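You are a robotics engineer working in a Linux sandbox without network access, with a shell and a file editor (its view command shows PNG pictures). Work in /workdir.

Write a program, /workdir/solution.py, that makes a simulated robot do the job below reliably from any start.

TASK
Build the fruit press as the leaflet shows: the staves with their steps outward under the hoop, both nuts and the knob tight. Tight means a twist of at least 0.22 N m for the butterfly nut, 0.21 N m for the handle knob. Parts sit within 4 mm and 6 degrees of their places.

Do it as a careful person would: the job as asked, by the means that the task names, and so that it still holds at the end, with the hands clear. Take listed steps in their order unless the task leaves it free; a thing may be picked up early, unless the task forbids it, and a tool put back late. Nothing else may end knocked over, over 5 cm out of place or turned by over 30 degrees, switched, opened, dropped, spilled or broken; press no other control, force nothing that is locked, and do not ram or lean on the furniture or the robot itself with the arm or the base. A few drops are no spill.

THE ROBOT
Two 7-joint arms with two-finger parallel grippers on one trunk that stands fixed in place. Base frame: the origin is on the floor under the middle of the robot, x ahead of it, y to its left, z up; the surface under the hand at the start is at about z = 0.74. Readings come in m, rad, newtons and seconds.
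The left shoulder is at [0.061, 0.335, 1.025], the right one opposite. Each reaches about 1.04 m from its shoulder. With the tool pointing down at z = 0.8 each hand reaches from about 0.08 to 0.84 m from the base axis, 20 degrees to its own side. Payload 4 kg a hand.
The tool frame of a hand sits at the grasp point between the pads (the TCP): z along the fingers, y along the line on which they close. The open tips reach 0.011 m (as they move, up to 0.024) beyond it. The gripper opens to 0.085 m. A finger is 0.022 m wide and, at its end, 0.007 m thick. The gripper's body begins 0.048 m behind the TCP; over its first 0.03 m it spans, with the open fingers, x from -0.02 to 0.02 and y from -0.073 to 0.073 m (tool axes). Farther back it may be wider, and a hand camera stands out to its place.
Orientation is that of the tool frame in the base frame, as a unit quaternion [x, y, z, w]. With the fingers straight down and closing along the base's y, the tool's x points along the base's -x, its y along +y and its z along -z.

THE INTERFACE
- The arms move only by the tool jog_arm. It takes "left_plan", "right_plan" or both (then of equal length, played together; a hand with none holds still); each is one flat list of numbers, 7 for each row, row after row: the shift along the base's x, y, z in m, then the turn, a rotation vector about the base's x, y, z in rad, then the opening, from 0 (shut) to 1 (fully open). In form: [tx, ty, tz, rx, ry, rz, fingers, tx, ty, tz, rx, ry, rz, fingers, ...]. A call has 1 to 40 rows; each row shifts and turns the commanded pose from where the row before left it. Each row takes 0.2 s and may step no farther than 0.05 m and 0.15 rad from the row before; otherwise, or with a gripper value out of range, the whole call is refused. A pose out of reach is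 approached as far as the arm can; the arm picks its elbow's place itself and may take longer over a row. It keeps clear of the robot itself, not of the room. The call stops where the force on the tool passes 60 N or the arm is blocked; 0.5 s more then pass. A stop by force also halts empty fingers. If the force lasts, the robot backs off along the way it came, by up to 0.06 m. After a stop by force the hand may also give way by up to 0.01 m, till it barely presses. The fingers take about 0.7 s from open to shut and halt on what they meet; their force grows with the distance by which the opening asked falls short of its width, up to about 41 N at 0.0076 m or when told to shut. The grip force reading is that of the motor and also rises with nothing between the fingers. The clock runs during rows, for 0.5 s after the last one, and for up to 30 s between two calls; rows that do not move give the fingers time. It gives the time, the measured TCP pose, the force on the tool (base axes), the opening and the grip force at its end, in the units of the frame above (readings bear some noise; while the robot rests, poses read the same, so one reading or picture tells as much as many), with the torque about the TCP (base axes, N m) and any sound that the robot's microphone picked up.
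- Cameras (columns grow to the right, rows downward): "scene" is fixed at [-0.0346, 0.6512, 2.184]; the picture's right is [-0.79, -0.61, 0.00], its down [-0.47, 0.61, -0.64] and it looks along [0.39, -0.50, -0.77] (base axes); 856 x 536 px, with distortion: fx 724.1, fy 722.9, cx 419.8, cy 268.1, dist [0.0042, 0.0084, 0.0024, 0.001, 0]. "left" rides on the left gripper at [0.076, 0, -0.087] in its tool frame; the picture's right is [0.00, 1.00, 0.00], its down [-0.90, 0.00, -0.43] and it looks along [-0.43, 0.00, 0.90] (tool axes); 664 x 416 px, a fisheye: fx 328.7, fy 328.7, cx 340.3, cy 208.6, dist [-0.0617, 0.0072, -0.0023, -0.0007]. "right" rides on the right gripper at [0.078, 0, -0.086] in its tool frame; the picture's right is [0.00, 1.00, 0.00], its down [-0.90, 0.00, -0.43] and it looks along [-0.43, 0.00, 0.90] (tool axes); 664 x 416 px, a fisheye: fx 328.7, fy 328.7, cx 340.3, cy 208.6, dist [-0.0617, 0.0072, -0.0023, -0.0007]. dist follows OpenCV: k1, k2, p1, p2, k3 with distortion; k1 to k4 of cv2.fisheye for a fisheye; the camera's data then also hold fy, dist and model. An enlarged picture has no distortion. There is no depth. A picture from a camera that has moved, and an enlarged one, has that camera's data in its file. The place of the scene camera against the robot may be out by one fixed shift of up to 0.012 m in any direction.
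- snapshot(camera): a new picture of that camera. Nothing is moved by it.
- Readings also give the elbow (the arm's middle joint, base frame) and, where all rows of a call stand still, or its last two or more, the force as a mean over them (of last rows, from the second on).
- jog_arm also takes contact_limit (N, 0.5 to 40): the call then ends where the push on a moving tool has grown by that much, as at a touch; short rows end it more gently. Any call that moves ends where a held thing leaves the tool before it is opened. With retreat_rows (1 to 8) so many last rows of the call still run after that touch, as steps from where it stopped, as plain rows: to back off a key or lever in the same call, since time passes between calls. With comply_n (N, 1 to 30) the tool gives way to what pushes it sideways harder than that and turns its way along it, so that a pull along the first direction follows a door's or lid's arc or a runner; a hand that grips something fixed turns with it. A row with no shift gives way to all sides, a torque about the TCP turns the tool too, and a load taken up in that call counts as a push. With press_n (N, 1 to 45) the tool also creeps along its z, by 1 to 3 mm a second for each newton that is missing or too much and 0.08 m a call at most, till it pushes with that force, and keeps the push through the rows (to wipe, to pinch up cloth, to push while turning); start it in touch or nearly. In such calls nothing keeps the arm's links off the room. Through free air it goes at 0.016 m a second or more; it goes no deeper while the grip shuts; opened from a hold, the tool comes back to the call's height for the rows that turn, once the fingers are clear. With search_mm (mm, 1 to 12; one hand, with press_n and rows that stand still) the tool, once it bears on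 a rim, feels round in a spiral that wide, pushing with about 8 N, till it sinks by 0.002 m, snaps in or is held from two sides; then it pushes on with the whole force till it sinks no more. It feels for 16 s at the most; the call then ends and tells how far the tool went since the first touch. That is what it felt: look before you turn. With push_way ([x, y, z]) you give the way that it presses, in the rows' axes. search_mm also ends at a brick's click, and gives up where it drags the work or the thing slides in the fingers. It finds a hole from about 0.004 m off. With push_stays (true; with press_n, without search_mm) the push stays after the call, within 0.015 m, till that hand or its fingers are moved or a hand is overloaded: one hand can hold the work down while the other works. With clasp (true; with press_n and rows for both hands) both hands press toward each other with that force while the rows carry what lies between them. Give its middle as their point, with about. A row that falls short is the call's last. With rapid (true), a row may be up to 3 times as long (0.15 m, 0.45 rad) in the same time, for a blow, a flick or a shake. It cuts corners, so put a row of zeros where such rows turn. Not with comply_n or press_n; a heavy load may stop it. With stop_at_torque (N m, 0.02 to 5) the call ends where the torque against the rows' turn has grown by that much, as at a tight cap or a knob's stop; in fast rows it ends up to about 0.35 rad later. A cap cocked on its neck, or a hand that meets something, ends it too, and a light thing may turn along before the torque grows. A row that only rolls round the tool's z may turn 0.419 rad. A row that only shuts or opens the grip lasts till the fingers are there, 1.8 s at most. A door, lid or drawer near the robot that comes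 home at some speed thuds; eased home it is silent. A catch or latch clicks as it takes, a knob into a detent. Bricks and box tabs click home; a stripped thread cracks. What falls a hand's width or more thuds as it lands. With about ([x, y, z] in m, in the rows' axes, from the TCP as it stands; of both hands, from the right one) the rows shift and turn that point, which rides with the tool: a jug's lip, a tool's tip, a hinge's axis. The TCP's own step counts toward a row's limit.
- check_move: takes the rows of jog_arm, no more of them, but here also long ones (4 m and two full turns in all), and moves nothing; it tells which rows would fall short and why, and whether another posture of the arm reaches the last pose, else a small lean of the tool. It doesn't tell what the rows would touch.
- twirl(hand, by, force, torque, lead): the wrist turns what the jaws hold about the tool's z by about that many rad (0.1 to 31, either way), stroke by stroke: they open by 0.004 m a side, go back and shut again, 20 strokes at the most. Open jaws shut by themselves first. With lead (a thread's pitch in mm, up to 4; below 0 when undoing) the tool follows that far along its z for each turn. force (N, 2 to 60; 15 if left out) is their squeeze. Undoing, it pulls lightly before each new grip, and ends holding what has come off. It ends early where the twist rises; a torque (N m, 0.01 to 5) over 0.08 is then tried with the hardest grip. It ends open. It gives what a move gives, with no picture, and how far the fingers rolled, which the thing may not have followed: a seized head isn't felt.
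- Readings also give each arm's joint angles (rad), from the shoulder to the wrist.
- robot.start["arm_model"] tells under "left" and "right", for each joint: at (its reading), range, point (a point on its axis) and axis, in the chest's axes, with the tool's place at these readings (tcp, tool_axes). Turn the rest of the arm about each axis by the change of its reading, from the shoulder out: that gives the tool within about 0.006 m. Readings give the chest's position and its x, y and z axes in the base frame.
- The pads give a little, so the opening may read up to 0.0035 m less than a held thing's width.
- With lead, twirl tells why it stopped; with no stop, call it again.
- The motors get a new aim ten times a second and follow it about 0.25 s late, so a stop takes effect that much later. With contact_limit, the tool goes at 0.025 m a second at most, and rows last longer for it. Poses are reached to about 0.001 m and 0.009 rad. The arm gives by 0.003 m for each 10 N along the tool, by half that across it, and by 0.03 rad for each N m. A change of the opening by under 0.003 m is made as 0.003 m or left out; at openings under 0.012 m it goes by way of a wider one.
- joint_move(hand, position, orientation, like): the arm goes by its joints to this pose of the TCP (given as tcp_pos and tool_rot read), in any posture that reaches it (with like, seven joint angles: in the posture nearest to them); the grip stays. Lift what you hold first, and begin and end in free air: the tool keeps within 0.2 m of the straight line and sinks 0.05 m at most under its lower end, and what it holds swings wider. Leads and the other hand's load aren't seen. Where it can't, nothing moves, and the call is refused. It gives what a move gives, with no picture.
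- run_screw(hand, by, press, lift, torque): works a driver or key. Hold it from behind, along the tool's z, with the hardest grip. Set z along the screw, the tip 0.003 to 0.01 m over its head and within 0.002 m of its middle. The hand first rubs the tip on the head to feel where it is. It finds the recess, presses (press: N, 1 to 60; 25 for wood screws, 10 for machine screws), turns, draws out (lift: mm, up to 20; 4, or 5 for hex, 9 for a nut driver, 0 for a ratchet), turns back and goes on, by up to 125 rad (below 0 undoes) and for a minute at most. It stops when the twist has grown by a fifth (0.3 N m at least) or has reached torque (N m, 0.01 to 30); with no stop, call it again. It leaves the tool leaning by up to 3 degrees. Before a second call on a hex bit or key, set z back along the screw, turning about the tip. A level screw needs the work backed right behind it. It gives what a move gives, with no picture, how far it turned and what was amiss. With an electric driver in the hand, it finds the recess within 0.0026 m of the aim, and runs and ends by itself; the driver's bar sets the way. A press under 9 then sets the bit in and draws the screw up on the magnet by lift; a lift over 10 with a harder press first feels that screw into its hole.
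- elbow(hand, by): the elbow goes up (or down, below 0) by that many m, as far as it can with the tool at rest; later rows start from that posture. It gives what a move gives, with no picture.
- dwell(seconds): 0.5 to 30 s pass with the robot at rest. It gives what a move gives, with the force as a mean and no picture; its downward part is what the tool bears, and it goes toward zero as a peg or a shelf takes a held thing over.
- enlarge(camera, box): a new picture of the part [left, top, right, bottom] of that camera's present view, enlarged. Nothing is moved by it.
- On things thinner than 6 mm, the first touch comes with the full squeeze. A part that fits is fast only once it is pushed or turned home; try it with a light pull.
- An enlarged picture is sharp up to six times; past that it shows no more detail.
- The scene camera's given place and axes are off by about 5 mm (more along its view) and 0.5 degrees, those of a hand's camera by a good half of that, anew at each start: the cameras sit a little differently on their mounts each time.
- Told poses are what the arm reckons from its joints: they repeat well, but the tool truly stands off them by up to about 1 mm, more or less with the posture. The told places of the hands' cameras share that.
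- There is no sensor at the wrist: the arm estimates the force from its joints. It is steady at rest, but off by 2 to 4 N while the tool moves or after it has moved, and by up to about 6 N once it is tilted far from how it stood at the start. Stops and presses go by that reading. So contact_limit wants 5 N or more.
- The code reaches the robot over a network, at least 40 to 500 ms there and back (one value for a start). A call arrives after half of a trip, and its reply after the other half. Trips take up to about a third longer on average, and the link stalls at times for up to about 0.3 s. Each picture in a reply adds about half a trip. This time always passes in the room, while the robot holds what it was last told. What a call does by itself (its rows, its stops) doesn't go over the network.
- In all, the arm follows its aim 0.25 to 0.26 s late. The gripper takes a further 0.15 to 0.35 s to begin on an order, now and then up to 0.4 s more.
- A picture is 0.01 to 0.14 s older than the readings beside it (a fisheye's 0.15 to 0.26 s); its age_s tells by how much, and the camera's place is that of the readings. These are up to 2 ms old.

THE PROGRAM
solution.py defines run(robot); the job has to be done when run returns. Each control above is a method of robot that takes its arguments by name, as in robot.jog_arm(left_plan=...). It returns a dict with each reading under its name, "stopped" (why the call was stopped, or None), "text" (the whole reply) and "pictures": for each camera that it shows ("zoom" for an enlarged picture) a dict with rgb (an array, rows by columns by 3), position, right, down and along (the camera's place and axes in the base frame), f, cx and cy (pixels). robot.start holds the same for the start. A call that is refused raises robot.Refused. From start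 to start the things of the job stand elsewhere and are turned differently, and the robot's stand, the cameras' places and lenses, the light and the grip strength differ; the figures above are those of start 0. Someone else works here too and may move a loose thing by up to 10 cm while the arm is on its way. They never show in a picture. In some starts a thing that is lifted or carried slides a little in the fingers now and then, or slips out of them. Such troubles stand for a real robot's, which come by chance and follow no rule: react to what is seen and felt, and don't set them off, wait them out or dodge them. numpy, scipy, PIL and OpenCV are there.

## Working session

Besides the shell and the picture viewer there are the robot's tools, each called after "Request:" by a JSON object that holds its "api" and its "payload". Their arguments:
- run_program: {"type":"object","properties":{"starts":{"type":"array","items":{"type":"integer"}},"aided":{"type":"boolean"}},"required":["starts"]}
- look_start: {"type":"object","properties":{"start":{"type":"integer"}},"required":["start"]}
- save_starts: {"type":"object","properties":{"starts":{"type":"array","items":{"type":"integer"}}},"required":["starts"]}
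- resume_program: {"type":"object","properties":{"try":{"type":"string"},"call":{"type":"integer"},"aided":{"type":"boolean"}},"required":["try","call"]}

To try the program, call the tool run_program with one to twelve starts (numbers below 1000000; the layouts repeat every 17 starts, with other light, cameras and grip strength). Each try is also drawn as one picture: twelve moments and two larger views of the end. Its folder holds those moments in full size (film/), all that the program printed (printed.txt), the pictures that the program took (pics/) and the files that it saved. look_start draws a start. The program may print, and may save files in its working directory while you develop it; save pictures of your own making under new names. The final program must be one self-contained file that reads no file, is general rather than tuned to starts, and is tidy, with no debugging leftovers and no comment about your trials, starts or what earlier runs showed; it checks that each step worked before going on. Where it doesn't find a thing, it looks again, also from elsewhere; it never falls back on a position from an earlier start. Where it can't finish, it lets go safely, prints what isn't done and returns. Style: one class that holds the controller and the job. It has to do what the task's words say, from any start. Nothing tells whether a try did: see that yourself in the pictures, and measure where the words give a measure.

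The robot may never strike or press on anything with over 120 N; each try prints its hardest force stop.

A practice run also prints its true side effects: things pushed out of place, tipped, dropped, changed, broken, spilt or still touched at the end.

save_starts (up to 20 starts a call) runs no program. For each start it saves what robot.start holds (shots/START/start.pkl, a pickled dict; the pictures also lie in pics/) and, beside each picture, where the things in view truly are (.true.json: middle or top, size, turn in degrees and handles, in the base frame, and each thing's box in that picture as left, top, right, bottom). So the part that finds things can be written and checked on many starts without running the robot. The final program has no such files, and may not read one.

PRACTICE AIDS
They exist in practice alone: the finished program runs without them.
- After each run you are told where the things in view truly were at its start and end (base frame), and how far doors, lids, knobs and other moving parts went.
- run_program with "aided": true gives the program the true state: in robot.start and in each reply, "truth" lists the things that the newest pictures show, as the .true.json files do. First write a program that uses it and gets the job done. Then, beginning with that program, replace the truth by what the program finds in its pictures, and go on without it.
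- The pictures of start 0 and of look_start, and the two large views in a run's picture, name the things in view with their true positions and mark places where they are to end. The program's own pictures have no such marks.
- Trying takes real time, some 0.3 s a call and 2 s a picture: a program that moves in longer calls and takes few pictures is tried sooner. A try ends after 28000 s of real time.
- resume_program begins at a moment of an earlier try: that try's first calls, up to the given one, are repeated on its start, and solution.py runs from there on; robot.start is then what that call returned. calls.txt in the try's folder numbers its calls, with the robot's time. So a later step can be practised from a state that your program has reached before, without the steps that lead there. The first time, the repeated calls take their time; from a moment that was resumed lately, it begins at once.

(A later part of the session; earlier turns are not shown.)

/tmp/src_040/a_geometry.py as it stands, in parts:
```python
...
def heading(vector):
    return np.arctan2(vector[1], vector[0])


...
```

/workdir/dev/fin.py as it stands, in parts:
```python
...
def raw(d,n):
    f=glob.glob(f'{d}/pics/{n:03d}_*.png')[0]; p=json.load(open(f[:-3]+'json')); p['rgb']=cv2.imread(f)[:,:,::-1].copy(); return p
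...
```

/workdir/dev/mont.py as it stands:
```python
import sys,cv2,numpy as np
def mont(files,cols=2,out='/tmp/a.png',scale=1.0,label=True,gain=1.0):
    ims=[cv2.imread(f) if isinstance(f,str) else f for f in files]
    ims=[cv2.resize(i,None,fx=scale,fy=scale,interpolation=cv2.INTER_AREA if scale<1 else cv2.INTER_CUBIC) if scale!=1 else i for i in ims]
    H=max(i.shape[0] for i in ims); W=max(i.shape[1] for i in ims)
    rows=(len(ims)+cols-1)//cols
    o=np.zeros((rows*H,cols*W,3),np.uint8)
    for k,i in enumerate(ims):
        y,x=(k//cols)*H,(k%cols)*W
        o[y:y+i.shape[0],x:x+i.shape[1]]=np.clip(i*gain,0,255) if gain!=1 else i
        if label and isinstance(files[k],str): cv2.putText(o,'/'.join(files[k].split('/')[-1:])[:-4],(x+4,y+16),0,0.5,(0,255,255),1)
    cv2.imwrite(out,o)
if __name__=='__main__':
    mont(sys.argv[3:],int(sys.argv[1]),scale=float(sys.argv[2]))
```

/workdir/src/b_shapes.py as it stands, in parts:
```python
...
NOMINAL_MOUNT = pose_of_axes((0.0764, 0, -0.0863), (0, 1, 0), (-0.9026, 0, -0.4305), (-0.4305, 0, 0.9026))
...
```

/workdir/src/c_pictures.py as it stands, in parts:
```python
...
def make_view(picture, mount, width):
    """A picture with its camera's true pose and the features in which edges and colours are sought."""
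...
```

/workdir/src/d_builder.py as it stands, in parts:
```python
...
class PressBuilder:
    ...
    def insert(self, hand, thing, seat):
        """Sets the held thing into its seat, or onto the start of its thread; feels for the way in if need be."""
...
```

```bash
cd /workdir; cat src/b_shapes.py; cat dev/studset.py dev/fin.py
```

```text
# ---------------------------------------------------------------- the parts

POST = 98.1
SLOT_ANGLES = (18 + 36 * np.arange(10)) * DEG
BOTH_ENDS = (0, np.pi)


def basin_model():
    """The posts stand on its x axis and the spout points along -y."""
    pieces = [lathe([(81.8, 0), (86, 24)], "red", corners=96),
              lathe([(82, 5), (82, 24)], corners=96, hole=True, rims=[1]),
              lathe([(74.2, 5), (74.2, 27.8)], corners=96, rims=[1], sides=False, solid=False),
              lathe([(41.8, 5), (41.8, 27.8)], hole=True, rims=[1]),
              box(-15, 15, -117, -84, 8, 16, "red", rims=[1], sides=False)]
    for angle in SLOT_ANGLES:
        pieces.append(loft([rectangle(49.92, 61.23, -14.13, 14.13, 26.3), rectangle(48.75, 62.4, -15.3, 15.3, 27.8)],
                           hole=True, turn=angle))
    for end in BOTH_ENDS:
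        pieces += [box(80, 112, -20, 20, 0, 5, "red", rims=[1], sides=False, turn=end),
                   lathe([(11, 4), (11, 26)], "red", POST, 16, rims=[], sides=False, turn=end),
                   lathe([(6.9, 26), (6.9, 140)], None, POST, 24, rims=[1], turn=end),
                   lathe([(4, 140), (4, 177.3), (3.2, 178.3)], None, POST, 24, rims=[2], turn=end)]
    return model(pieces, 2.5)


def stave_model():
    """Its step faces +y."""
    top = [rectangle(-14, 14, -5.5, 0.9, 79), rectangle(-14, 14, -5.5, 0.9, 95), rectangle(-11.4, 11.4, -5.5, -3, 102)]
    return model([box(-14, 14, -5.5, 5.5, 0, 79, "wood"), loft(top, "wood", rims=[1, 2])], 2)


def hoop_model():
    """Its lugs lie on the y axis."""
    pieces = [lathe([(62.1, 0), (62.1, 15.5)], corners=96, solid=False, rounded=True),
              lathe([(59.1, 0), (59.1, 15.5)], corners=96, hole=True, rounded=True)]
    pieces += [box(-6.8, 6.8, 62, 83.8, 0.5, 14, "red", rounded=True, turn=end) for end in BOTH_ENDS]
    pieces += [box(59.5, 61.3, -8, 8, 0.3, 15.2, "red", rims=[], sides=False, turn=k * 15 * DEG) for k in range(24)]
    return model(pieces, 2)


def beam_model():
    """The beam along x, with the press plate below it and the screw above."""
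    pieces = [box(-112, 112, -16, 16, 40, 62, "wood"),
              lathe([(46, 0), (46, 14)], "wood"),
              lathe([(13.4, 62), (13.4, 67)], corners=6, turn=30 * DEG),
              lathe([(6, 67), (6, 85.5)], corners=16, rims=[], sides=False),
              lathe([(10, 85.5), (10, 88.7)], corners=32),
              box(-5, 5, -5, 5, 88.7, 98),
              lathe([(4, 100), (4, 111.3), (3.2, 112.3)], corners=24, rims=[2])]
    pieces += [lathe([(4.76, 40), (4.76, 62)], None, POST, 24, hole=True, rims=[1], turn=end) for end in BOTH_ENDS]
    return model(pieces, 1.5)


def handle_model():
    pieces = [lathe([(13, 0), (13, 12)], "red", corners=32), box(-5.1, 5.1, -5.1, 5.1, 0, 12, hole=True, rims=[1])]
    for end in BOTH_ENDS:
        pieces += [lathe([(6, 0), (8.9, 3), (8.9, 9), (6, 12)], "red", 58.2, 24, rims=[1, 2, 3], turn=end),
                   box(10, 58, -5.8, 5.8, 2.5, 9.3, "red", turn=end)]
    return model(pieces, 1)


def nut_model():
    wing = [(7, 3), (12.6, 3.7), (18.8, 12), (18.8, 20), (12.7, 20), (7, 10.7)]
    pieces = [lathe([(9, 0), (7.5, 10.7)], "brass", corners=32),
              lathe([(4.4, 0), (4.4, 10.7)], corners=24, hole=True, rims=[1])]
    return model(pieces + [plate(wing, -1.8, 1.8, "brass", turn=end) for end in BOTH_ENDS], 0.7)


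def knob_model():
    flutes = 1 + 0.028 * np.cos(np.arange(48) * np.pi / 2)
    profile = [(14.95, 0), (14.95, 15), (14.07, 18.3), (9, 21.4)]
    return model([loft([circle(radius * flutes, z) for radius, z in profile], "black", rims=[0, 2, 3])], 1)


SHAPES = {"basin": basin_model(), "stave": stave_model(), "hoop": hoop_model(), "beam": beam_model(),
          "handle": handle_model(), "nut": nut_model(), "knob": knob_model(),
          "rack": model([box(-94, 94, -17, 17, 0, 19, "wood")]),
          "leaflet": model([plate([(0, 0), (175, 0), (141, 265)], -211, 211, "paper")], 10)}


# ---------------------------------------------------------------- the robot

HANDS = ("left", "right")
SIDE = {"left": 1, "right": -1}
SHOULDER = {hand: np.array([0.061, 0.335 * SIDE[hand], 1.025]) for hand in HANDS}
UPPER_ARM, FOREARM, WRIST_TO_TCP = 0.4208, 0.3143, 0.3095
FULL_WIDTH = 0.0852
NOMINAL_MOUNT = pose_of_axes((0.0764, 0, -0.0863), (0, 1, 0), (-0.9026, 0, -0.4305), (-0.4305, 0, 0.9026))


def tip_reach(width):
    """How far the fingertips stand beyond the TCP at this opening."""
    return (11 + 57.15 * (np.cos(np.arcsin(width / (114.3 * MM) - 0.1)) - 0.764)) * MM


@functools.lru_cache(maxsize=256)
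def gripper_model(width, whole=True):
    """The fingers at this opening, in the tool frame; whole adds the wrist and what it carries."""
    half, tip = width / MM / 2, tip_reach(width) / MM
    root = tip - 37.4
    pieces = [loft([rectangle(-20, 20, -45, 45, -98), rectangle(-20, 20, -45, 45, -80),
                    rectangle(-20, 20, -12, 12, -47)])]
    for end in BOTH_ENDS:
        pieces += [loft([rectangle(-x, x, half, half + 6.6, z) for x, z in ((11, root), (11, tip - 3), (8, tip))],
                        turn=end),
                   box(-8, 8, half + 6.6, half + 15.5, root, tip - 7, turn=end),
                   loft([rectangle(-19.5, 19.5, 6, 19, -72), rectangle(-19.5, 19.5, half, half + 13, root)], turn=end),
                   loft([rectangle(-14, 14, 40, 70, -75), rectangle(-14, 14, half, half + 31, root)], turn=end)]
    if whole:
        pieces += [lathe([(40, -300), (40, -96)], corners=12), box(38, 102, -14, 14, -118, -80),
                   box(-56, -30, -20, 20, -118, -82), box(0, 83, -56, 56, -167, -142)]
    return model(pieces, 6)


def pads_model():
    """The wide-open pads in detail, from which a hand camera learns how it sits on its mount."""
    arc = [(6.3 + 4.7 * np.cos(angle), 6.3 + 4.7 * np.sin(angle)) for angle in np.linspace(0, np.pi / 2, 5)]
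    outline = [(-11, -26.4), (11, -26.4)] + arc + [(-x, z) for x, z in reversed(arc)]
    pieces = []
    for end in BOTH_ENDS:
        pieces += [plate(outline, 44.16, 49.2, sides=False, turn=end),
                   plate(outline, 42.6, 44.16, rims=[1], sides=False, turn=end)]
    for piece in pieces:
        piece.edges = piece.edges[np.maximum(piece.edges[:, 2], piece.edges[:, 5]) > -20 * MM]
    return model(pieces, 1)


def strain(hand, tool):
    """How awkward a pose is for the arm with its elbow up; infinite where it is out of reach."""
    wrist = tool[:3, 3] - WRIST_TO_TCP * tool[:3, 2] - SHOULDER[hand]
    stretch, tilt = norm(wrist), np.arccos(np.clip(-tool[2, 2], -1, 1))
    if not 0.3 < stretch < 0.728 or tilt > 58 * DEG:
        return np.inf
    outward = wrist / stretch
    foot = (UPPER_ARM ** 2 - FOREARM ** 2 + stretch ** 2) / (2 * stretch)
    elbow = foot * outward + np.sqrt(UPPER_ARM ** 2 - foot ** 2) * unit((0, 0, 1) - outward[2] * outward)
    forearm = unit(wrist - elbow) @ tool[:3, :3]
    bend, roll = np.arccos(forearm[2]), abs(heading(forearm))
    bent_down = np.cross(unit(wrist - elbow), tool[:3, 2]) @ unit(np.cross((0, 0, 1), outward))
    if bent_down < 0.33 or bend > 1.97 or roll > 2.65:
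        return np.inf
    return 1.5 * tilt + 0.1 * roll + 2 * max(0, roll - 2.1) + 30 * max(0, stretch - 0.69) + 3 * max(0, bend - 1.85)


def tool_at(arm, angles):
    """The pose of an arm's tool, in the chest's frame, at these joint angles."""
    place = np.eye(4)
    for point, axis, turn in zip(np.array(arm["point"]), np.array(arm["axis"]), angles - arm["at"]):
        place = place @ pose(*point, *axis * turn) @ pose(*-point)
    return place @ pose_of_axes(arm["tcp"], *arm["tool_axes"])


def drawn_in(hand, tool):
    """The pose itself if the arm reaches it, or else the first that it does on the way to its shoulder."""
    inward = unit((SHOULDER[hand] - tool[:3, 3]) * (1, 1, 0))
    nearer = (pose(*inward * distance) @ tool for distance in np.arange(0, 0.25, 0.005))
    return next((option for option in nearer if np.isfinite(strain(hand, option))), tool)


def ascent(hand, tool, height):
    """The way up from a pose to a height: straight up, and inward where the arm's reach demands it."""
    rise = max(0.0, height - tool[2, 3])
    if np.isfinite(strain(hand, raised(tool, rise))):
        return [raised(tool, rise)]
    return [drawn_in(hand, raised(tool, part)) for part in np.linspace(0, rise, 2 + int(rise / 0.05))[1:]]


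def tilt_and_swing(hand, tool, roll=0.0):
    """An orientation as a tilt from straight down and a heading, wound so that the wrist is near this roll."""
    axis = np.cross((0, 0, -1), tool[:3, 2])
    tilt = unit(axis) * np.arctan2(norm(axis), -tool[2, 2])
    bearing = heading(tool[:3, 3] - WRIST_TO_TCP * tool[:3, 2] - SHOULDER[hand]) + roll
    return np.r_[tilt[:2], bearing + wrap(heading(pose(0, 0, 0, *-tilt)[:3, :3] @ tool[:3, 0]) - bearing)]


def roll_of(hand, tool):
    """How far the wrist is wound counter-clockwise, seen from above, from the middle of its range."""
    return wrap(tilt_and_swing(hand, tool)[2] - heading(tool[:3, 3] - WRIST_TO_TCP * tool[:3, 2] - SHOULDER[hand]))


def glide(hand, start, goal, roll, pace):
    """Poses, one for each row, that ease from start to goal without winding the wrist past its end."""
    first = np.r_[start[:3, 3], tilt_and_swing(hand, start, roll)]
    change = np.r_[goal[:3, 3], tilt_and_swing(hand, goal)] - first
    if abs(wrap(change[5])) < 0.3:
        change[5] = wrap(change[5])
    rows = max(norm(change[:3]) / pace, norm(change[3:]) / 0.135, 1)
    count = int(rows + 2.99) if rows > 1 else 1
    speeds = np.minimum(np.minimum(np.arange(count) + 1, count - np.arange(count)), 3)
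    states = first + np.cumsum(speeds)[:, None] / speeds.sum() * change
    return [pose(*state[:5]) @ pose(rz=state[5]) @ DOWN for state in states]


# ---------------------------------------------------------------- how the parts are held and where they go

def grasp(centre, yaw, tilt, depth, width, final=True, cost=0.0):
    """Pads that meet a part round centre and close along its y turned by yaw; their tips go depth farther (mm).

    A final grasp is good for fitting the part; the others serve only to move it.
    """
    place = pose(*np.array(centre) * MM, rz=yaw * DEG) @ pose(ry=tilt * DEG) @ DOWN
    beyond = (depth - 5.7 * abs(np.sin(2 * tilt * DEG))) * MM
    return Record(place=place @ pose(z=beyond - tip_reach(width * MM)), width=width * MM, final=final, cost=cost)


def off_the_table(place, grip):
    """A grasp on a part at this place, lifted as far as the fingertips need to clear the table."""
    tool = place @ grip.place
    lift = max(0.0, TABLE + 1.5 * MM - apply(tool, gripper_model(round(grip.width, 3)).bulk)[:, 2].min())
    return Record(place=inv(place) @ raised(tool, lift), width=grip.width, final=grip.final and lift < MM,
                  cost=grip.cost + (200 * lift if lift < 6 * MM else np.inf))


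def alike(one, other):
    """Whether two grasps put the fingers in much the same places."""
    return norm((one.place - other.place)[:3, 3]) < 0.015 and abs(one.place[:3, 1] @ other.place[:3, 1]) > 0.9


def fallen_grasps(height, yaws, depth, width):
    """Steep grasps, for a part that lies on its side or on its head."""
    return [grasp((0, 0, height), yaw + flip, sign * tilt, depth, width, False, 0.5)
            for yaw in yaws for flip in FLIPS for sign in (1, -1) for tilt in (35, 45, 55, 70, 90, 110, 135)]


TILTS = (0, 6, -6, 12, -12, 18, -18, 25, -25)
FLIPS = (0, 180)
GRASPS = {
    "stave": [grasp((0, -2.3, 91.5), flip, tilt, 10.5, 6.4) for flip in FLIPS for tilt in TILTS]
    + [grasp((0, -1, 88), 90 + flip, tilt, 10.5, 28, False, 0.5) for flip in FLIPS for tilt in TILTS]
    + [grip for height in (12, 35, 62, 85) for grip in fallen_grasps(height, [90], 3, 28)]
    + fallen_grasps(62, [0], 9, 11),
    "hoop": [grasp((0, 75.5 * end, 7.5), -90 * end + flip, tilt, 5.5, 13.6, not flip)
             for end in (1, -1) for flip in FLIPS for tilt in TILTS],
    "beam": [grasp((26 * np.cos(flip * DEG), 0, 52), flip, tilt, 9, 32) for flip in FLIPS for tilt in TILTS],
    "handle": [grasp((0, 0, 6.5), flip + yaw, tilt, 4.5, 26, cost=abs(yaw) / 10)
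               for flip in FLIPS for yaw in (0, 20, -20) for tilt in TILTS],
    "nut": [grasp((0, 0, 16), 90 + flip, tilt, 7, 37.6, not tilt) for flip in FLIPS for tilt in TILTS]
    + [grasp((0, 0, 6), flip, tilt, 3, 17, False, 0.5) for flip in FLIPS for tilt in TILTS]
    + fallen_grasps(15, [75, 90, 105], 3, 37.4),
    "knob": [grasp((0, 0, 9), yaw, tilt, 6, 29.7, not tilt) for yaw in range(15, 360, 30) for tilt in TILTS]
    + fallen_grasps(9, range(15, 180, 30), 6, 29.7),
    "basin": [grasp((63.2 * np.cos(yaw * DEG), 63.2 * np.sin(yaw * DEG), 18), yaw + 90 + flip, 0, 7, 45.6)
              for yaw in range(0, 360, 10) for flip in FLIPS],
}

# A nut runs down its stud by the tips of its wings; round its hub, the pads' edges can drive the wings hard.
HUB_GRASPS = [grasp((0, 0, 6), flip, 0, 3, 17) for flip in FLIPS]

SLOTS = [pose(rz=angle) @ pose(55.57 * MM, 0, 9 * MM, rz=-90 * DEG) for angle in SLOT_ANGLES]
RACK_SLOTS = [pose(36 * MM * k, 0, 5 * MM) for k in range(-2, 3)]
UPRIGHT, LEANING, LYING = ([pose(rx=angle * DEG) for angle in angles] for angles in ((0,), (28, -28), (90, -90)))
ANY_WAY = np.arange(0, 360, 15) * DEG

# The leaflet's steps: what is done, with which kind of part, and every way it may sit, in the basin's frame.
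STEPS = (("the five staves away from the spout", "stave", SLOTS[:5]),
         ("the five staves on the spout's side", "stave", SLOTS[5:]),
         ("the hoop", "hoop", [pose(z=88 * MM, rz=end) for end in BOTH_ENDS]),
         ("the beam", "beam", [pose(z=100 * MM, rz=end) for end in BOTH_ENDS]),
         ("the butterfly nuts", "nut", [pose(x * MM, 0, 162 * MM, rz=yaw) for x in (POST, -POST) for yaw in ANY_WAY]),
         ("the handle", "handle", [pose(z=188.5 * MM, rz=end) for end in BOTH_ENDS]),
         ("the knob", "knob", [pose(z=200.3 * MM, rz=yaw) for yaw in ANY_WAY[::2]]))

THREADED, REVERSIBLE = ("nut", "knob"), ("hoop", "handle")
PITCH, THREAD_LENGTH = 1.25 * MM, 7.3 * MM
TWIST, TWIST_WHEN_SLIPPING = 0.45, 0.33

# For each part: the height above its seat at which it begins to engage.
ENTRY = {"stave": 18.8 * MM, "hoop": 23 * MM, "beam": 38.3 * MM, "nut": 16.3 * MM, "handle": 24 * MM, "knob": 12 * MM}

# For each thing: the colour by which it is sought, and the headings that are tried, in degrees.
LOOKS = {"leaflet": ("paper", range(-30, 31, 3)), "basin": ("red", range(0, 360, 6)),
         "beam": ("wood", range(0, 180, 5)), "rack": ("wood", range(0, 180, 5)), "stave": ("wood", range(0, 360, 6)),
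         "hoop": ("red", range(0, 180, 6)), "handle": ("red", range(0, 180, 6)),
         "nut": ("brass", range(0, 180, 10)), "knob": ("black", (0, 15))}


from fin import *
import re
def cases(d):
    out=[]; v=None; tot=0; stop=False; name=None; seq=[]
    for l in open(d+'/log.txt'):
        if m:=re.match(r'    FIT ((nut \d)|knob)',l): name=m[1]; seq=[]; out.append(seq)
        elif m:=re.match(r'    v(\d+) fit',l): v=int(m[1])
        elif m:=re.match(r'    stud gap (\S+) \d+ \d+ yaw (\S+)',l): seq.append(Record(d=d,n=v,name=name,old=float(m[1]),yaw=float(m[2]),rolled=0,stop=False))
        elif (m:=re.search(r'fingers rolled: ([\d.]+)',l)) and seq: seq[-1].rolled=float(m[1]); seq[-1].stop='torque' in l
    res=[]
    for seq in out:
        tot=0
        for c in seq: c.true=max(0,(38.0-tot)/2/np.pi*1.25); tot+=c.rolled; res.append(c)
    return res
def setup(c):
    v=load(c.d,c.n); b=T(Fake())
    for k,t in v.things.items(): b.things[k].parent,b.things[k].place=t[:2]
    b.tool[v.hand]=v.tool; th=b.things[c.name]; z=(162 if th.kind=='nut' else 200.3)*MM
    th.seat=pose(*th.place[:2,3],z); b.picture=lambda *a: v
    return b,v,th
ALL=[c for d in sorted(glob.glob('../runs/040_*')+glob.glob('../runs/036_*')) for c in cases(d)]
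if __name__=='__main__':
    for kind in ('nut','knob'):
        e=np.array([c.old-c.true for c in ALL if c.name.startswith(kind)]); print(kind,len(e),e.mean(),e.std(),np.percentile(e,[0,2,98,100]))
    ims=[]
    for c in [c for c in ALL if c.d.endswith(('67','72')) and c.name!='knob'][::3][:12]:
        im=cv2.imread(f'{c.d}/o{c.n:03d}.jpg'); b,v,th=setup(c); u=project(v,apply(b.where(th),[[0,0,.01]]))[0].astype(int); u=np.clip(u,130,530)
        ims.append(im[u[1]-130:u[1]+130,u[0]-130:u[0]+130])
    mont(ims,4,scale=1.3)
"""offline access to the pictures of final-build runs"""
from sim import *
import json,glob
class T(PressBuilder):
    def debug(s,*a): pass
def raw(d,n):
    f=glob.glob(f'{d}/pics/{n:03d}_*.png')[0]; p=json.load(open(f[:-3]+'json')); p['rgb']=cv2.imread(f)[:,:,::-1].copy(); return p
def fview(d,n,mount,width):
    p=raw(d,n); v=make_view(p,mount,width); v.rgb=p['rgb']; return v
def mounts(d):
    ns=sorted(int(f.split('/')[-1][:3]) for f in glob.glob(d+'/pics/???_zoom.png'))[:6]
    b=T(Fake()); it=iter(ns)
    def picture(hand,points=None):
        v=fview(d,next(it),b.mount[hand],FULL_WIDTH); b.tool[hand]=v.tool; return v
    b.picture=picture
    for h in HANDS: b.calibrate(h)
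    return b.mount
```

```bash
cd /workdir; sed -n 1,200p src/c_pictures.py; cat dev/ed.py; cat dev/build.sh; cat dev/sim.py | head -60
```

```text
# ---------------------------------------------------------------- pictures

def make_view(picture, mount, width):
    """A picture with its camera's true pose and the features in which edges and colours are sought."""
    told = pose_of_axes(picture["position"], picture["right"], picture["down"], picture["along"])
    tool = told @ inv(NOMINAL_MOUNT)
    red, green, blue = cv2.split(np.log(cv2.GaussianBlur(picture["rgb"].astype(np.float32), (0, 0), 0.8) + 20))
    return Record(tool=tool, camera=tool @ mount, width=width, f=picture["f"], centre=(picture["cx"], picture["cy"]),
                  fisheye=picture["dist"][:4] if picture.get("model") == "fisheye" else None,
                  features=np.dstack(((red + green + blue) / 3, 1.5 * (red - green), 1.5 * (green - blue))))


def project(view, points):
    """Pixels of points that are given in the base frame."""
    local = apply(inv(view.camera), points)
    if view.fisheye is None:
        scale = 1 / np.maximum(local[:, 2], 1e-4)
    else:
        radius = np.maximum(np.hypot(local[:, 0], local[:, 1]), 1e-9)
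        angle = np.arctan2(radius, local[:, 2])
        scale = angle * np.polyval([*view.fisheye[::-1], 1], np.minimum(angle, 1.3) ** 2) / radius
    return local[:, :2] * scale[:, None] * view.f + view.centre


def in_picture(view, pixels):
    inside = ((pixels > 4) & (pixels < np.array(view.features.shape[1::-1]) - 5)).all(1)
    return inside if view.fisheye is None else inside & (norm(pixels - view.centre, axis=1) < 0.94 * view.f)


def visible_edges(view, bodies, blockers):
    """Points and tangents of those edges of the bodies that the camera sees. A body is a model and its pose."""
    eye = view.camera[:3, 3]
    points, tangents = [], []
    for shape, place in bodies:
        facing = np.einsum("ijk,ik->ij", shape.normals, unit(apply(inv(place), eye) - shape.points))
        seen = np.where(shape.smooth, facing.prod(1) < 0, facing.max(1) > 0.02)
        points.append(apply(place, shape.points[seen]))
        tangents.append(shape.tangents[seen] @ place[:3, :3].T)
    points, tangents = np.vstack(points), np.vstack(tangents)
    keep = in_picture(view, project(view, points)) & (norm(np.cross(tangents, unit(points - eye)), axis=1) > 0.25)
    for shape, place in bodies + blockers:
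        keep[keep] = ~hidden(shape, apply(inv(place), points[keep]), apply(inv(place), eye))
    return points[keep], tangents[keep]


def edge_strengths(view, points, tangents, frame, span):
    """The picture's contrast within span pixels across each edge, and how the edge shifts as the frame moves."""
    pixels = project(view, points)
    along = unit(project(view, points + 1e-4 * tangents) - pixels)
    across = along[:, ::-1] * (-1, 1)
    axes = frame[:3, :3].T
    motions = [*axes, *(np.cross(axis, points - frame[:3, 3]) for axis in axes)]
    shifts = np.column_stack([((project(view, points + 1e-5 * motion) - pixels) * across).sum(1) / 1e-5
                              for motion in motions])
    line = pixels[:, None] + np.arange(-span - 1, span + 2)[:, None] * across[:, None]
    values = sum(cv2.remap(view.features, (line + side * along[:, None]).astype(np.float32), None, cv2.INTER_LINEAR,
                           borderMode=cv2.BORDER_REPLICATE) for side in (-2, 0, 2)) / 3
    return norm(values[:, 2:] - values[:, :-2], axis=2), shifts


def ridges(strengths):
    """The strengths with all but their clear local maxima set to zero."""
    inner = strengths[:, 1:-1]
    peaks = (inner >= strengths[:, :-2]) & (inner > strengths[:, 2:]) & (inner > 0.03)
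    return np.pad(inner * peaks, ((0, 0), (1, 1)))


def telling_edges(shifts, limits):
    """Indices of 400 edge points, drawn so that every way of moving is witnessed by equally many."""
    travel = shifts * limits
    leverage = np.cumsum((travel @ inv(travel.T @ travel + len(travel) * np.eye(6)) * travel).sum(1))
    return np.searchsorted(leverage, (np.arange(400) + 0.5) / 400 * leverage[-1])


def vote(strengths, shifts, limits, tolerance):
    """The motion, within the limits, that brings most edges onto contrast."""
    span = strengths.shape[1] // 2
    travel = limits * np.percentile(np.abs(shifts), 80, axis=0)
    step = max(1.5, tolerance, travel.max() / 15)
    counts = (travel / step).astype(int) * (travel >= np.sort(travel)[-3])
    motions = grid(*(np.linspace(-limit, limit, 2 * count + 1) * (count > 0) for limit, count in zip(limits, counts)))
    reward = np.minimum(ridges(strengths) / 0.15, 1)
    reward = np.max([np.roll(reward, k, 1) * np.exp(-0.5 * (k / step) ** 2) for k in range(-8, 9)], axis=0)
    columns = (motions.astype(np.float32) @ shifts.T.astype(np.float32) + span + 0.5).astype(np.int32)
    total = reward[np.arange(len(shifts)), np.clip(columns, 0, 2 * span)].mean(1)
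    return motions[np.argmax(total - 0.02 * ((motions / limits) ** 2).sum(1))]


def nearest_edges(strengths):
    """Offset, in pixels, and weight of the most likely edge on each line."""
    span = strengths.shape[1] // 2
    offsets = np.arange(-span, span + 1)
    peaks = ridges(strengths)
    best = np.clip(np.argmax(np.sqrt(peaks) * np.exp(-1.4 * (offsets / span) ** 2), axis=1), 1, 2 * span - 1)
    rows = np.arange(len(best))
    before, top, after = (strengths[rows, best + k] for k in (-1, 0, 1))
    fraction = np.clip(0.5 * (before - after) / np.minimum(before - 2 * top + after, -1e-9), -0.5, 0.5)
    return offsets[best] + fraction, np.minimum(peaks[rows, best] / 0.15, 1)


def fit_edges(views, bodies, blockers, frame, limits):
    """Moves bodies as one, by about the limits along and round the frame's axes at most, to match the views.

    Returns that motion, in the base frame, and the share of the visible edges that the pictures bear out.
    """
    limits = np.array(limits, float)
    motion = np.zeros(6)
    for stage, reach in enumerate((None, 5, 3.4, 2.5, 2.5)):
        if stage < 2:
            begun = frame @ pose(*motion) @ inv(frame)
            moved = [(shape, begun @ place) for shape, place in bodies]
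            sights = [(view, *visible_edges(view, moved, blockers(view))) for view in views]
            sights = [sight for sight in sights if len(sight[1]) > 20]
            if not sights:
                return np.eye(4), 0.0
            tolerance = max(1.2, *(0.3 * MM * view.f / norm(points - view.camera[:3, 3], axis=1).mean()
                                   for view, points, _ in sights))
        if stage == 0:
            farthest = max(np.abs(edge_strengths(*sight, frame, 1)[1] * limits).sum(1).max() for sight in sights)
            reach = min(110, 8 + farthest) / tolerance
        now = frame @ pose(*motion)
        since = now @ inv(frame) @ inv(begun)
        found = [edge_strengths(view, apply(since, points), tangents, now, round(reach * tolerance))
                 for view, points, tangents in sights]
        strengths, shifts = (np.vstack(part) for part in zip(*found))
        telling = telling_edges(shifts, limits)
        if stage == 0:
            motion = vote(strengths[telling], shifts[telling], limits, tolerance)
            continue
        offsets, weights = nearest_edges(strengths)
        prior, step = (6 * tolerance / limits) ** 2, np.zeros(6)
        for _ in range(6):
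            trust = weights / (1 + ((offsets - shifts @ step) / (reach * tolerance / 4)) ** 2) ** 1.5
            step = np.linalg.solve(shifts.T @ (shifts * trust[:, None]) + np.diag(prior),
                                   shifts.T @ (trust * offsets) - prior * motion)
        motion = numbers(pose(*motion) @ pose(*step))
    agreed = (weights > 0) & (np.abs(offsets - shifts @ step) < tolerance)
    return frame @ pose(*motion) @ inv(frame), agreed[telling].mean()


# ---------------------------------------------------------------- maps of the table

TABLE = 0.74
CELL = 2 * MM
MAP_X, MAP_Y = np.arange(0.2, 1.0, CELL), np.arange(-0.72, 0.64, CELL)
LEVELS = (4 * MM, 10 * MM, 50 * MM)


def stands(place):
    """Whether a thing at this place stands upright on the table."""
    return place[2, 2] > np.cos(3 * DEG) and abs(place[2, 3] - TABLE) < 4 * MM


def settled(place):
    """Where a part that is let go at this place comes to rest: one that leans only a little rights itself."""
    return pose(*place[:2, 3], TABLE, rz=heading(place[:3, 0])) if place[2, 2] > 0.8 else place


def outline_mask(view, bodies, margin):
    """The pixels that the bodies cover, widened by a margin."""
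    mask = np.zeros(view.features.shape[:2], np.uint8)
    for shape, place in bodies:
        for solid in shape.solids:
            corners = solid.corners
            if len(corners) <= 12:
                corners = np.vstack([(corners[:, None] * share + corners * (1 - share)).reshape(-1, 3)
                                     for share in (0, 0.25, 0.5)])
            pixels = project(view, apply(place, corners))
            cv2.fillConvexPoly(mask, cv2.convexHull(pixels.round().astype(np.int32)), 1)
    return cv2.dilate(mask, np.ones((2 * margin + 1, 2 * margin + 1), np.uint8)) > 0


def add_maps(view):
    """Gives a wide view its colour pictures, and the pixel and weight of every map cell at each level."""
    shape = len(MAP_X), len(MAP_Y)
    view.cells, view.weights = [], []
    for level in LEVELS:
        points = grid(MAP_X, MAP_Y, [TABLE + level])
        pixels = project(view, points)
        view.cells.append(pixels.reshape(*shape, 2).astype(np.float32))
        weights = in_picture(view, pixels) * (0.3 / norm(points - view.camera[:3, 3], axis=1)) ** 4
        view.weights.append(weights.reshape(shape).astype(np.float32))
    view.fingers = outline_mask(view, [(gripper_model(view.width, False), view.tool)], 10)
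    on_table = (view.weights[0] > 0) & (np.abs(MAP_X - 0.6) < 0.15)[:, None] & (np.abs(MAP_Y) < 0.55)
    columns, rows = view.cells[0][on_table].astype(int).T
    grey = np.median(view.features[rows, columns][~view.fingers[rows, columns]], axis=0)
    luma, redness, yellowness = cv2.split(view.features - grey)
    luma = luma - cv2.medianBlur(np.clip(luma * 40 + 128, 0, 255).astype(np.uint8), 61) / np.float32(40) + 3.2
    warm = np.clip((redness + yellowness - 0.25) / 0.5, 0, 1)
    view.colours = {"red": np.clip((redness - 0.25) / 0.4, 0, 1), "wood": np.clip((yellowness - 0.2) / 0.3, 0, 1),
                    "brass": np.clip((yellowness - 0.4 * redness - 0.1) / 0.3, 0, 1), "warm": warm,
                    "black": np.clip((-luma - 0.1) / 0.35, 0, 1) * (1 - warm), "paper": np.clip(luma / 0.15, -1, 1)}
    return view


def colour_maps(views, colour, known):
    """At each level, how strongly the views show this colour at each cell; known bodies are left out."""
    total, weight = np.zeros((2, len(LEVELS), len(MAP_X), len(MAP_Y)), np.float32)
    for view in views:
        clear = (~(view.fingers | outline_mask(view, known, 3))).astype(np.float32)
A='/workdir/src/a_geometry.py'; B='/workdir/src/b_shapes.py'; C='/workdir/src/c_pictures.py'; D='/workdir/src/d_builder.py'
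def sub(path, old, new, n=1):
    s=open(path).read(); assert s.count(old)==n, (old, s.count(old)); open(path,'w').write(s.replace(old,new))
#!/bin/bash
# build.sh [final | extra.py]
cd /workdir
if [ "$1" = final ]; then cat src/[a-z]_*.py | grep -v "self\.debug(" > solution.py; else cat src/[a-z]_*.py dev/debug.py $1 > solution.py; fi
python3 -m py_compile solution.py && wc -l solution.py
from off import *
exec(open('/workdir/src/d_builder.py').read())
class Fake:
    class Refused(Exception): pass
    start=pickle.load(open('/workdir/shots/0/start.pkl','rb'))
class Dry(PressBuilder):
    out=''
    def debug(s,*a): pass
    def take(s,hand,thing,grip): s.tool[hand]=s.where(thing)@grip.place; thing.parent,thing.place,thing.grasp=hand,inv(grip.place),grip
    def go(s,hand,*g,**k): s.tool[hand]=g[-1]
    def move(s,hand,*g,**k): s.tool[hand]=g[-1]
    def set_width(s,*a): pass
    def observe(s,*a): pass
    def refit(s,*a): pass
    def picture(s,*a): pass
    def tighten(s,*a): pass
    def check_in_seat(s,*a): pass
    def survey(s): pass
    def prepare(s): s.surveys=1; return True
    def jog(s,*a,**k): pass
    def withdraw(s): return True
    def park(s,*a): pass
    def slide_clear(s,t): s.out+=f" SLIDE {t.name}"; raise RuntimeError("slide")
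    def set_down(s,hand,t,place): s.out+=f' [{t.name} {hand[0]} ->{np.round(place[:2,3],2)}]'; t.parent,t.place=None,place
    def draw_basin(s,goal):
        p=s.things['basin'].place; PressBuilder.draw_basin(s,goal); s.out+=f' <drag {np.round((goal-p)[:2,3],2)} L{norm(goal[:2,3]-SHOULDER["left"][:2]):.3f} R{norm(goal[:2,3]-SHOULDER["right"][:2]):.3f}>'
    def insert(s,hand,t,seat):
        s.out+=f' {t.kind[0]}{hand[0].upper()}{round(np.arccos(-t.grasp.place[2,2])/DEG) or ""}'; t.parent,t.place,t.seat='basin',seat,seat
def world(s,cls=Dry):
    b=cls(Fake()); T=truth(s); st=[]; k=0
    for t in T:
        y=t['yaw']*DEG; P=pose(*t['centre'][:2],TABLE,rz=y); n=t['name'].split()[-1]
        if n=='basin': b.things[n].place=P@pose(y=.0155)
        elif n=='stave': st.append(P)
        elif n=='nut': k+=1; b.things[f'nut {k}'].place=P
        else: b.things[n].place=P
    for r in (1,2):
        mids=[P for P in st if sum(norm(Q[:3,3]-P[:3,3])<.075 and abs((inv(P)@Q)[1,3])<.006 for Q in st)==5]
        b.things[f'rack {r}'].place=mids[r-1]
    b.things['knob'].place=pose(.5,-.52,TABLE); b.things['leaflet'].place=pose(.86,0,TABLE)
    b.tabletop=None; b.table_edge=min(b.bulk(b.things.values())[:,0].min()-.02, EDGE.get(s,1))
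    return b
EDGE={}
if __name__=='__main__':
  for s in map(int,sys.argv[1:]) if sys.argv[1:] else range(17):
    b=world(s); t0=time.time(); b.run()
    print(s,f'edge {b.table_edge:.2f}',b.out,round(time.time()-t0,1),flush=True)
```

```bash
cd /workdir; cat runs/041_start84/printed.txt; cat runs/041_start83/printed.txt; grep -n "twirl" runs/041_start84/calls.txt | head -30; ls runs/041_start84; nproc
```

```text
Setback: the stave 4 left the fingers.
Setback: the basin is not where it was.
Setback: the nut 1 is not on its stud.
Setback: the nut 2 is not on its stud.
Setback: the left hand fell short.
Setback: the left hand fell short.
Setback: the fingers missed the nut 1.
Setback: the fingers missed the nut 1.
Setback: the fingers missed the nut 1.
Setback: the right hand fell short.
Setback: the fingers missed the nut 1.
Setback: the fingers missed the nut 1.
Setback: the right hand fell short.
Setback: no way was found to move the nut 1.
Not done: the butterfly nuts, the handle, the knob.
Setback: the nut 2 did not come tight.
Setback: the nut 2 did not come tight.
Setback: the nut 2 did not come tight.
The press is built.
362:362 816.8 s twirl
367:367 879.8 s twirl
372:372 901.5 s twirl
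377:377 921.5 s twirl
382:382 941.8 s twirl
387:387 961.5 s twirl
392:392 987.8 s twirl
397:397 1021.2 s twirl
402:402 1032.2 s twirl
517:517 1301.8 s twirl
522:522 1313.4 s twirl
calls.txt
film
film.png
pics
printed.txt
solution.py
2
```

```bash
cd /workdir; ls runs/041_start84/pics | sed -n '/^39[0-9]/,/^46/p' | grep png | tr '\n' ' '; sed -n 352,410p runs/041_start84/calls.txt | tr '\n' ';'; cat dev/off.py | head -50; cat dev/debug.py
```

```text
392_zoom.png 397_zoom.png 399_zoom.png 406_zoom.png 412_zoom.png 418_zoom.png 423_zoom.png 428_zoom.png 434_zoom.png 439_zoom.png 445_zoom.png 450_zoom.png 455_zoom.png 352 748.8 s enlarge;353 750.5 s jog_arm;354 751.8 s jog_arm;355 753.1 s jog_arm;356 755.4 s jog_arm;357 756.9 s jog_arm;358 758.3 s jog_arm;359 758.7 s enlarge;360 760.6 s jog_arm;361 762.8 s jog_arm;362 816.8 s twirl;363 817.9 s jog_arm;364 818.3 s enlarge;365 825.2 s jog_arm;366 827.2 s jog_arm;367 879.8 s twirl;368 880.9 s jog_arm;369 881.3 s enlarge;370 890.3 s jog_arm;371 892.2 s jog_arm;372 901.5 s twirl;373 903.3 s jog_arm;374 903.7 s enlarge;375 910.5 s jog_arm;376 912.2 s jog_arm;377 921.5 s twirl;378 923.3 s jog_arm;379 923.7 s enlarge;380 930.5 s jog_arm;381 932.4 s jog_arm;382 941.8 s twirl;383 943.3 s jog_arm;384 943.7 s enlarge;385 950.5 s jog_arm;386 952.2 s jog_arm;387 961.5 s twirl;388 963.3 s jog_arm;389 963.7 s enlarge;390 970.5 s jog_arm;391 972.2 s jog_arm;392 987.8 s twirl;393 989.3 s jog_arm;394 989.7 s enlarge;395 993.6 s jog_arm;396 995.6 s jog_arm;397 1021.2 s twirl;398 1023.0 s jog_arm;399 1023.4 s enlarge;400 1027.8 s jog_arm;401 1029.8 s jog_arm;402 1032.2 s twirl;403 1033.9 s jog_arm;404 1034.3 s enlarge;405 1035.8 s jog_arm;406 1036.9 s jog_arm;407 1043.6 s jog_arm;408 1044.9 s jog_arm;409 1049.0 s jog_arm;410 1049.4 s snapshot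;import sys,pickle,time,glob
exec(''.join(open(f).read() for f in sorted(glob.glob('/workdir/src/[a-c]_*.py'))))
from mont import mont
from layouts import truth
def pic(path):
    p=pickle.load(open(path+'.pkl','rb')); p['rgb']=cv2.imread(path+'.png')[:,:,::-1]; return p
def view_of(path,mount=NOMINAL_MOUNT):
    p=pic(path); v=make_view(p,mount,p.get('width',FULL_WIDTH)); v.rgb=p['rgb']; return v
def draw(v,sets,scale=1):
    im=cv2.resize(np.ascontiguousarray(v.rgb[:,:,::-1]),None,fx=scale,fy=scale)
    for (b,bl),col in zip(sets,[(0,255,0),(255,255,0),(255,0,255)]*9):
        for u in project(v,visible_edges(v,b,bl)[0]): cv2.circle(im,tuple(np.round(((u+.5)*scale-.5)*16).astype(int)),10,col,-1,cv2.LINE_AA,4)
    return im
PADS=pads_model()
def calib(d):
    mount=NOMINAL_MOUNT
    for names,lim in((('f',),(.007,.007,.007,.008,.008,.008)),(('f','fa','fb'),(.002,.002,.002,.01,.01,.01))):
        vs=[view_of(d+n,mount) for n in names]
        for v in vs: v.camera=mount
        m,sc=fit_edges(vs,[(PADS,np.eye(4))],lambda v:[],mount,lim); mount=inv(m)@mount
    return mount,sc
def load(run,n):
    """view n of a dev run, with .things {name:(parent,place,where)}"""
    d=sorted(glob.glob(f'/workdir/runs/{run:03d}_*'))[0] if isinstance(run,int) else run
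    p=pickle.load(open(f'{d}/v{n:03d}.pkl','rb')); p['rgb']=cv2.imread(f'{d}/v{n:03d}.jpg')[:,:,::-1]
    v=make_view(p,p['mount'],p['width']); v.rgb=p['rgb']; v.things=p['things']; v.hand=p['hand']; v.mount=p['mount']; return v
np.set_printoptions(suppress=True,linewidth=200,precision=2)


# ======================================================================== dev only
import pickle, traceback, time as _time
_Base = PressBuilder
def _log(*a):
    with open("log.txt", "a") as f: print(*a, file=f)
class PressBuilder(_Base):
    n = 0; calls = 0; SAVE = True
    def debug(self, *a): _log("   ", *a)
    def call(self, control, **k):
        t0 = _time.time(); r = _Base.call(self, control, **k); self.calls += 1; self.spent = getattr(self, 'spent', {}); self.spent[control] = round(self.spent.get(control, 0) + _time.time() - t0, 1)
        if control not in ("enlarge", "snapshot"):
            h = k.get("hand") or ("left" if "left_plan" in k else "right")
            o = {a: b for a, b in k.items() if not a.endswith("_plan") and a != "hand"}
            _log(f"#{self.calls} t{r['time']:.0f} {control[:5]} {h[0]} n{len(k.get(h + '_plan', [])) // 7}", o or "", r[h + "_tcp_pos"], "F", r[h + "_contact_force"], *(["M", r[h + "_moment"]] if getattr(self, "moments", 0) else []), "w", r[h + "_width"], "q", " ".join(f"{q:.1f}" for q in r[h + "_joint angles"]), "el", round(r[h + "_elbow"][2], 2), ("STOP " + r["stopped"].replace("the force on the tool changed by as much as", "limit")[8:90]) if r["stopped"] else "")
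            if control != "jog_arm" or "search_mm" in k: _log("      TEXT", " | ".join(l for l in r["text"].split("\n") if not l.startswith(("left_", "right_", "chest", "time"))))
        else: self._pic = list(r["pictures"].values())[-1] if control == "snapshot" else r["pictures"]["zoom"]
        self.last = r
        try:
            st = {a: b for a, b in self.__dict__.items() if a in ("opening", "mount", "table_edge", "surveys")}; st["tabletop"] = None
            st["things"] = {n: {a: b for a, b in t.__dict__.items() if a not in ("shape", "views")} for n, t in self.things.items()}
            self.states = getattr(self, "states", {}); self.states[self.calls] = pickle.dumps(st)
        except Exception as e: _log("state", e)
        return r
    def picture(self, hand, points=None):
        v = _Base.picture(self, hand, points); self.n += 1; v.n = self.n; v.rgb = self._pic["rgb"]; v.im = None
        d = {a: b for a, b in self._pic.items() if a != "rgb"}; d.update(width=v.width, mount=self.mount[hand], hand=hand, call=self.calls, things={n: (t.parent, t.place, self.where(t)) for n, t in self.things.items()})
        pickle.dump(d, open(f"v{v.n:03d}.pkl", "wb")); cv2.imwrite(f"v{v.n:03d}.jpg", v.rgb[:, :, ::-1], [1, 95])
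        return v
    def match(self, views, things, frame, limits, *a, **k):
        m, ag = _Base.match(self, views, things, frame, limits, *a, **k)
        if views[0].fisheye is None and not getattr(self, "quiet", 0):
            for v in views[:1]:
                if v.im is None: v.im = np.ascontiguousarray(v.rgb[:, :, ::-1])
                pts = visible_edges(v, [(s, m @ p) for s, p in self.bodies(things)], self.bodies(self.others(things)) + [(gripper_model(v.width, False), v.tool)])[0]
                for u in project(v, pts): cv2.circle(v.im, tuple(np.round(u * 16).astype(int)), 12, (255, 255, 0) if things[0].parent else (0, 255, 0), -1, cv2.LINE_AA, 4)
                cv2.imwrite(f"o{v.n:03d}.jpg", v.im, [1, 88])
            _log(f"    v{v.n} fit {things[0].name}+{len(things) - 1} ag {ag:.2f} n {len(pts)} d", np.round(numbers(inv(frame) @ m @ frame) * 1000, 1))
        return m, ag
    def survey(self, *a, **k):
        _Base.survey(self, *a, **k)
        _log("SURVEY edge", round(self.table_edge, 3), {t.name: None if t.place is None else np.round(numbers(t.place), 3)[[0, 1, 5]].tolist() for t in self.children(None)})
    def search_anyhow(self, views, thing):
        self.quiet = 1; t0 = _time.time(); _log("SEARCH", thing.name, "views", views[0].n, views[-1].n)
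        try: _Base.search_anyhow(self, views, thing)
        finally: self.quiet = 0; _log("  took", round(_time.time() - t0))
    def restore(self, path, call):
        st = pickle.loads(pickle.load(open(path, "rb"))[call]); th = st.pop("things"); self.__dict__.update(st)
        for n, d in th.items(): self.things[n].__dict__.update(d)
def run(robot):
    np.set_printoptions(suppress=True, linewidth=200)
    for h in HANDS:
        if h not in robot.start['pictures']: robot.start['pictures'][h] = robot.snapshot(camera=h)['pictures'][h]
    b = PressBuilder(robot); t0 = _time.time()
    try: MAIN(b)
    except Exception: _log(traceback.format_exc()); print(traceback.format_exc()[-100:])
    _log("real", round(_time.time() - t0), getattr(b, "spent", "")); pickle.dump(getattr(b, "states", {}), open("states.pkl", "wb"))
def MAIN(b): b.run()
```

```bash
cd /workdir/dev; cat > /tmp/v84.py <<'E'
import sys; sys.path.insert(0,'/workdir/dev')
from fin import *
d='/workdir/runs/041_start84'
ns=[399,406,412,418,423,428,434,439,445,450,455]
ims=[]
for n in ns:
    p=raw(d,n); v=make_view(p,NOMINAL_MOUNT,0.05)
    print(n,np.round(v.tool[:3,3],4),round(heading(v.tool[:3,0]),2),round(p['f']))
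    ims.append(p['rgb'][:,:,::-1])
mont(ims,4,scale=.55)
E
python3 /tmp/v84.py
```

```text
399 [ 0.43 -0.15  0.96] 0.38 1361
406 [ 0.42 -0.15  0.94] 0.38 798
412 [ 0.43 -0.15  0.94] -2.77 776
418 [ 0.43 -0.15  0.94] -2.75 783
423 [ 0.43 -0.15  0.93] -1.15 875
428 [ 0.42 -0.15  0.93] -1.08 875
434 [ 0.43 -0.15  0.93] -1.04 878
439 [ 0.42 -0.15  0.93] -1.0 878
445 [ 0.42 -0.15  0.93] 1.16 869
450 [ 0.41 -0.16  0.94] 0.11 741
455 [ 0.43 -0.15  0.95] 1.69 780
```

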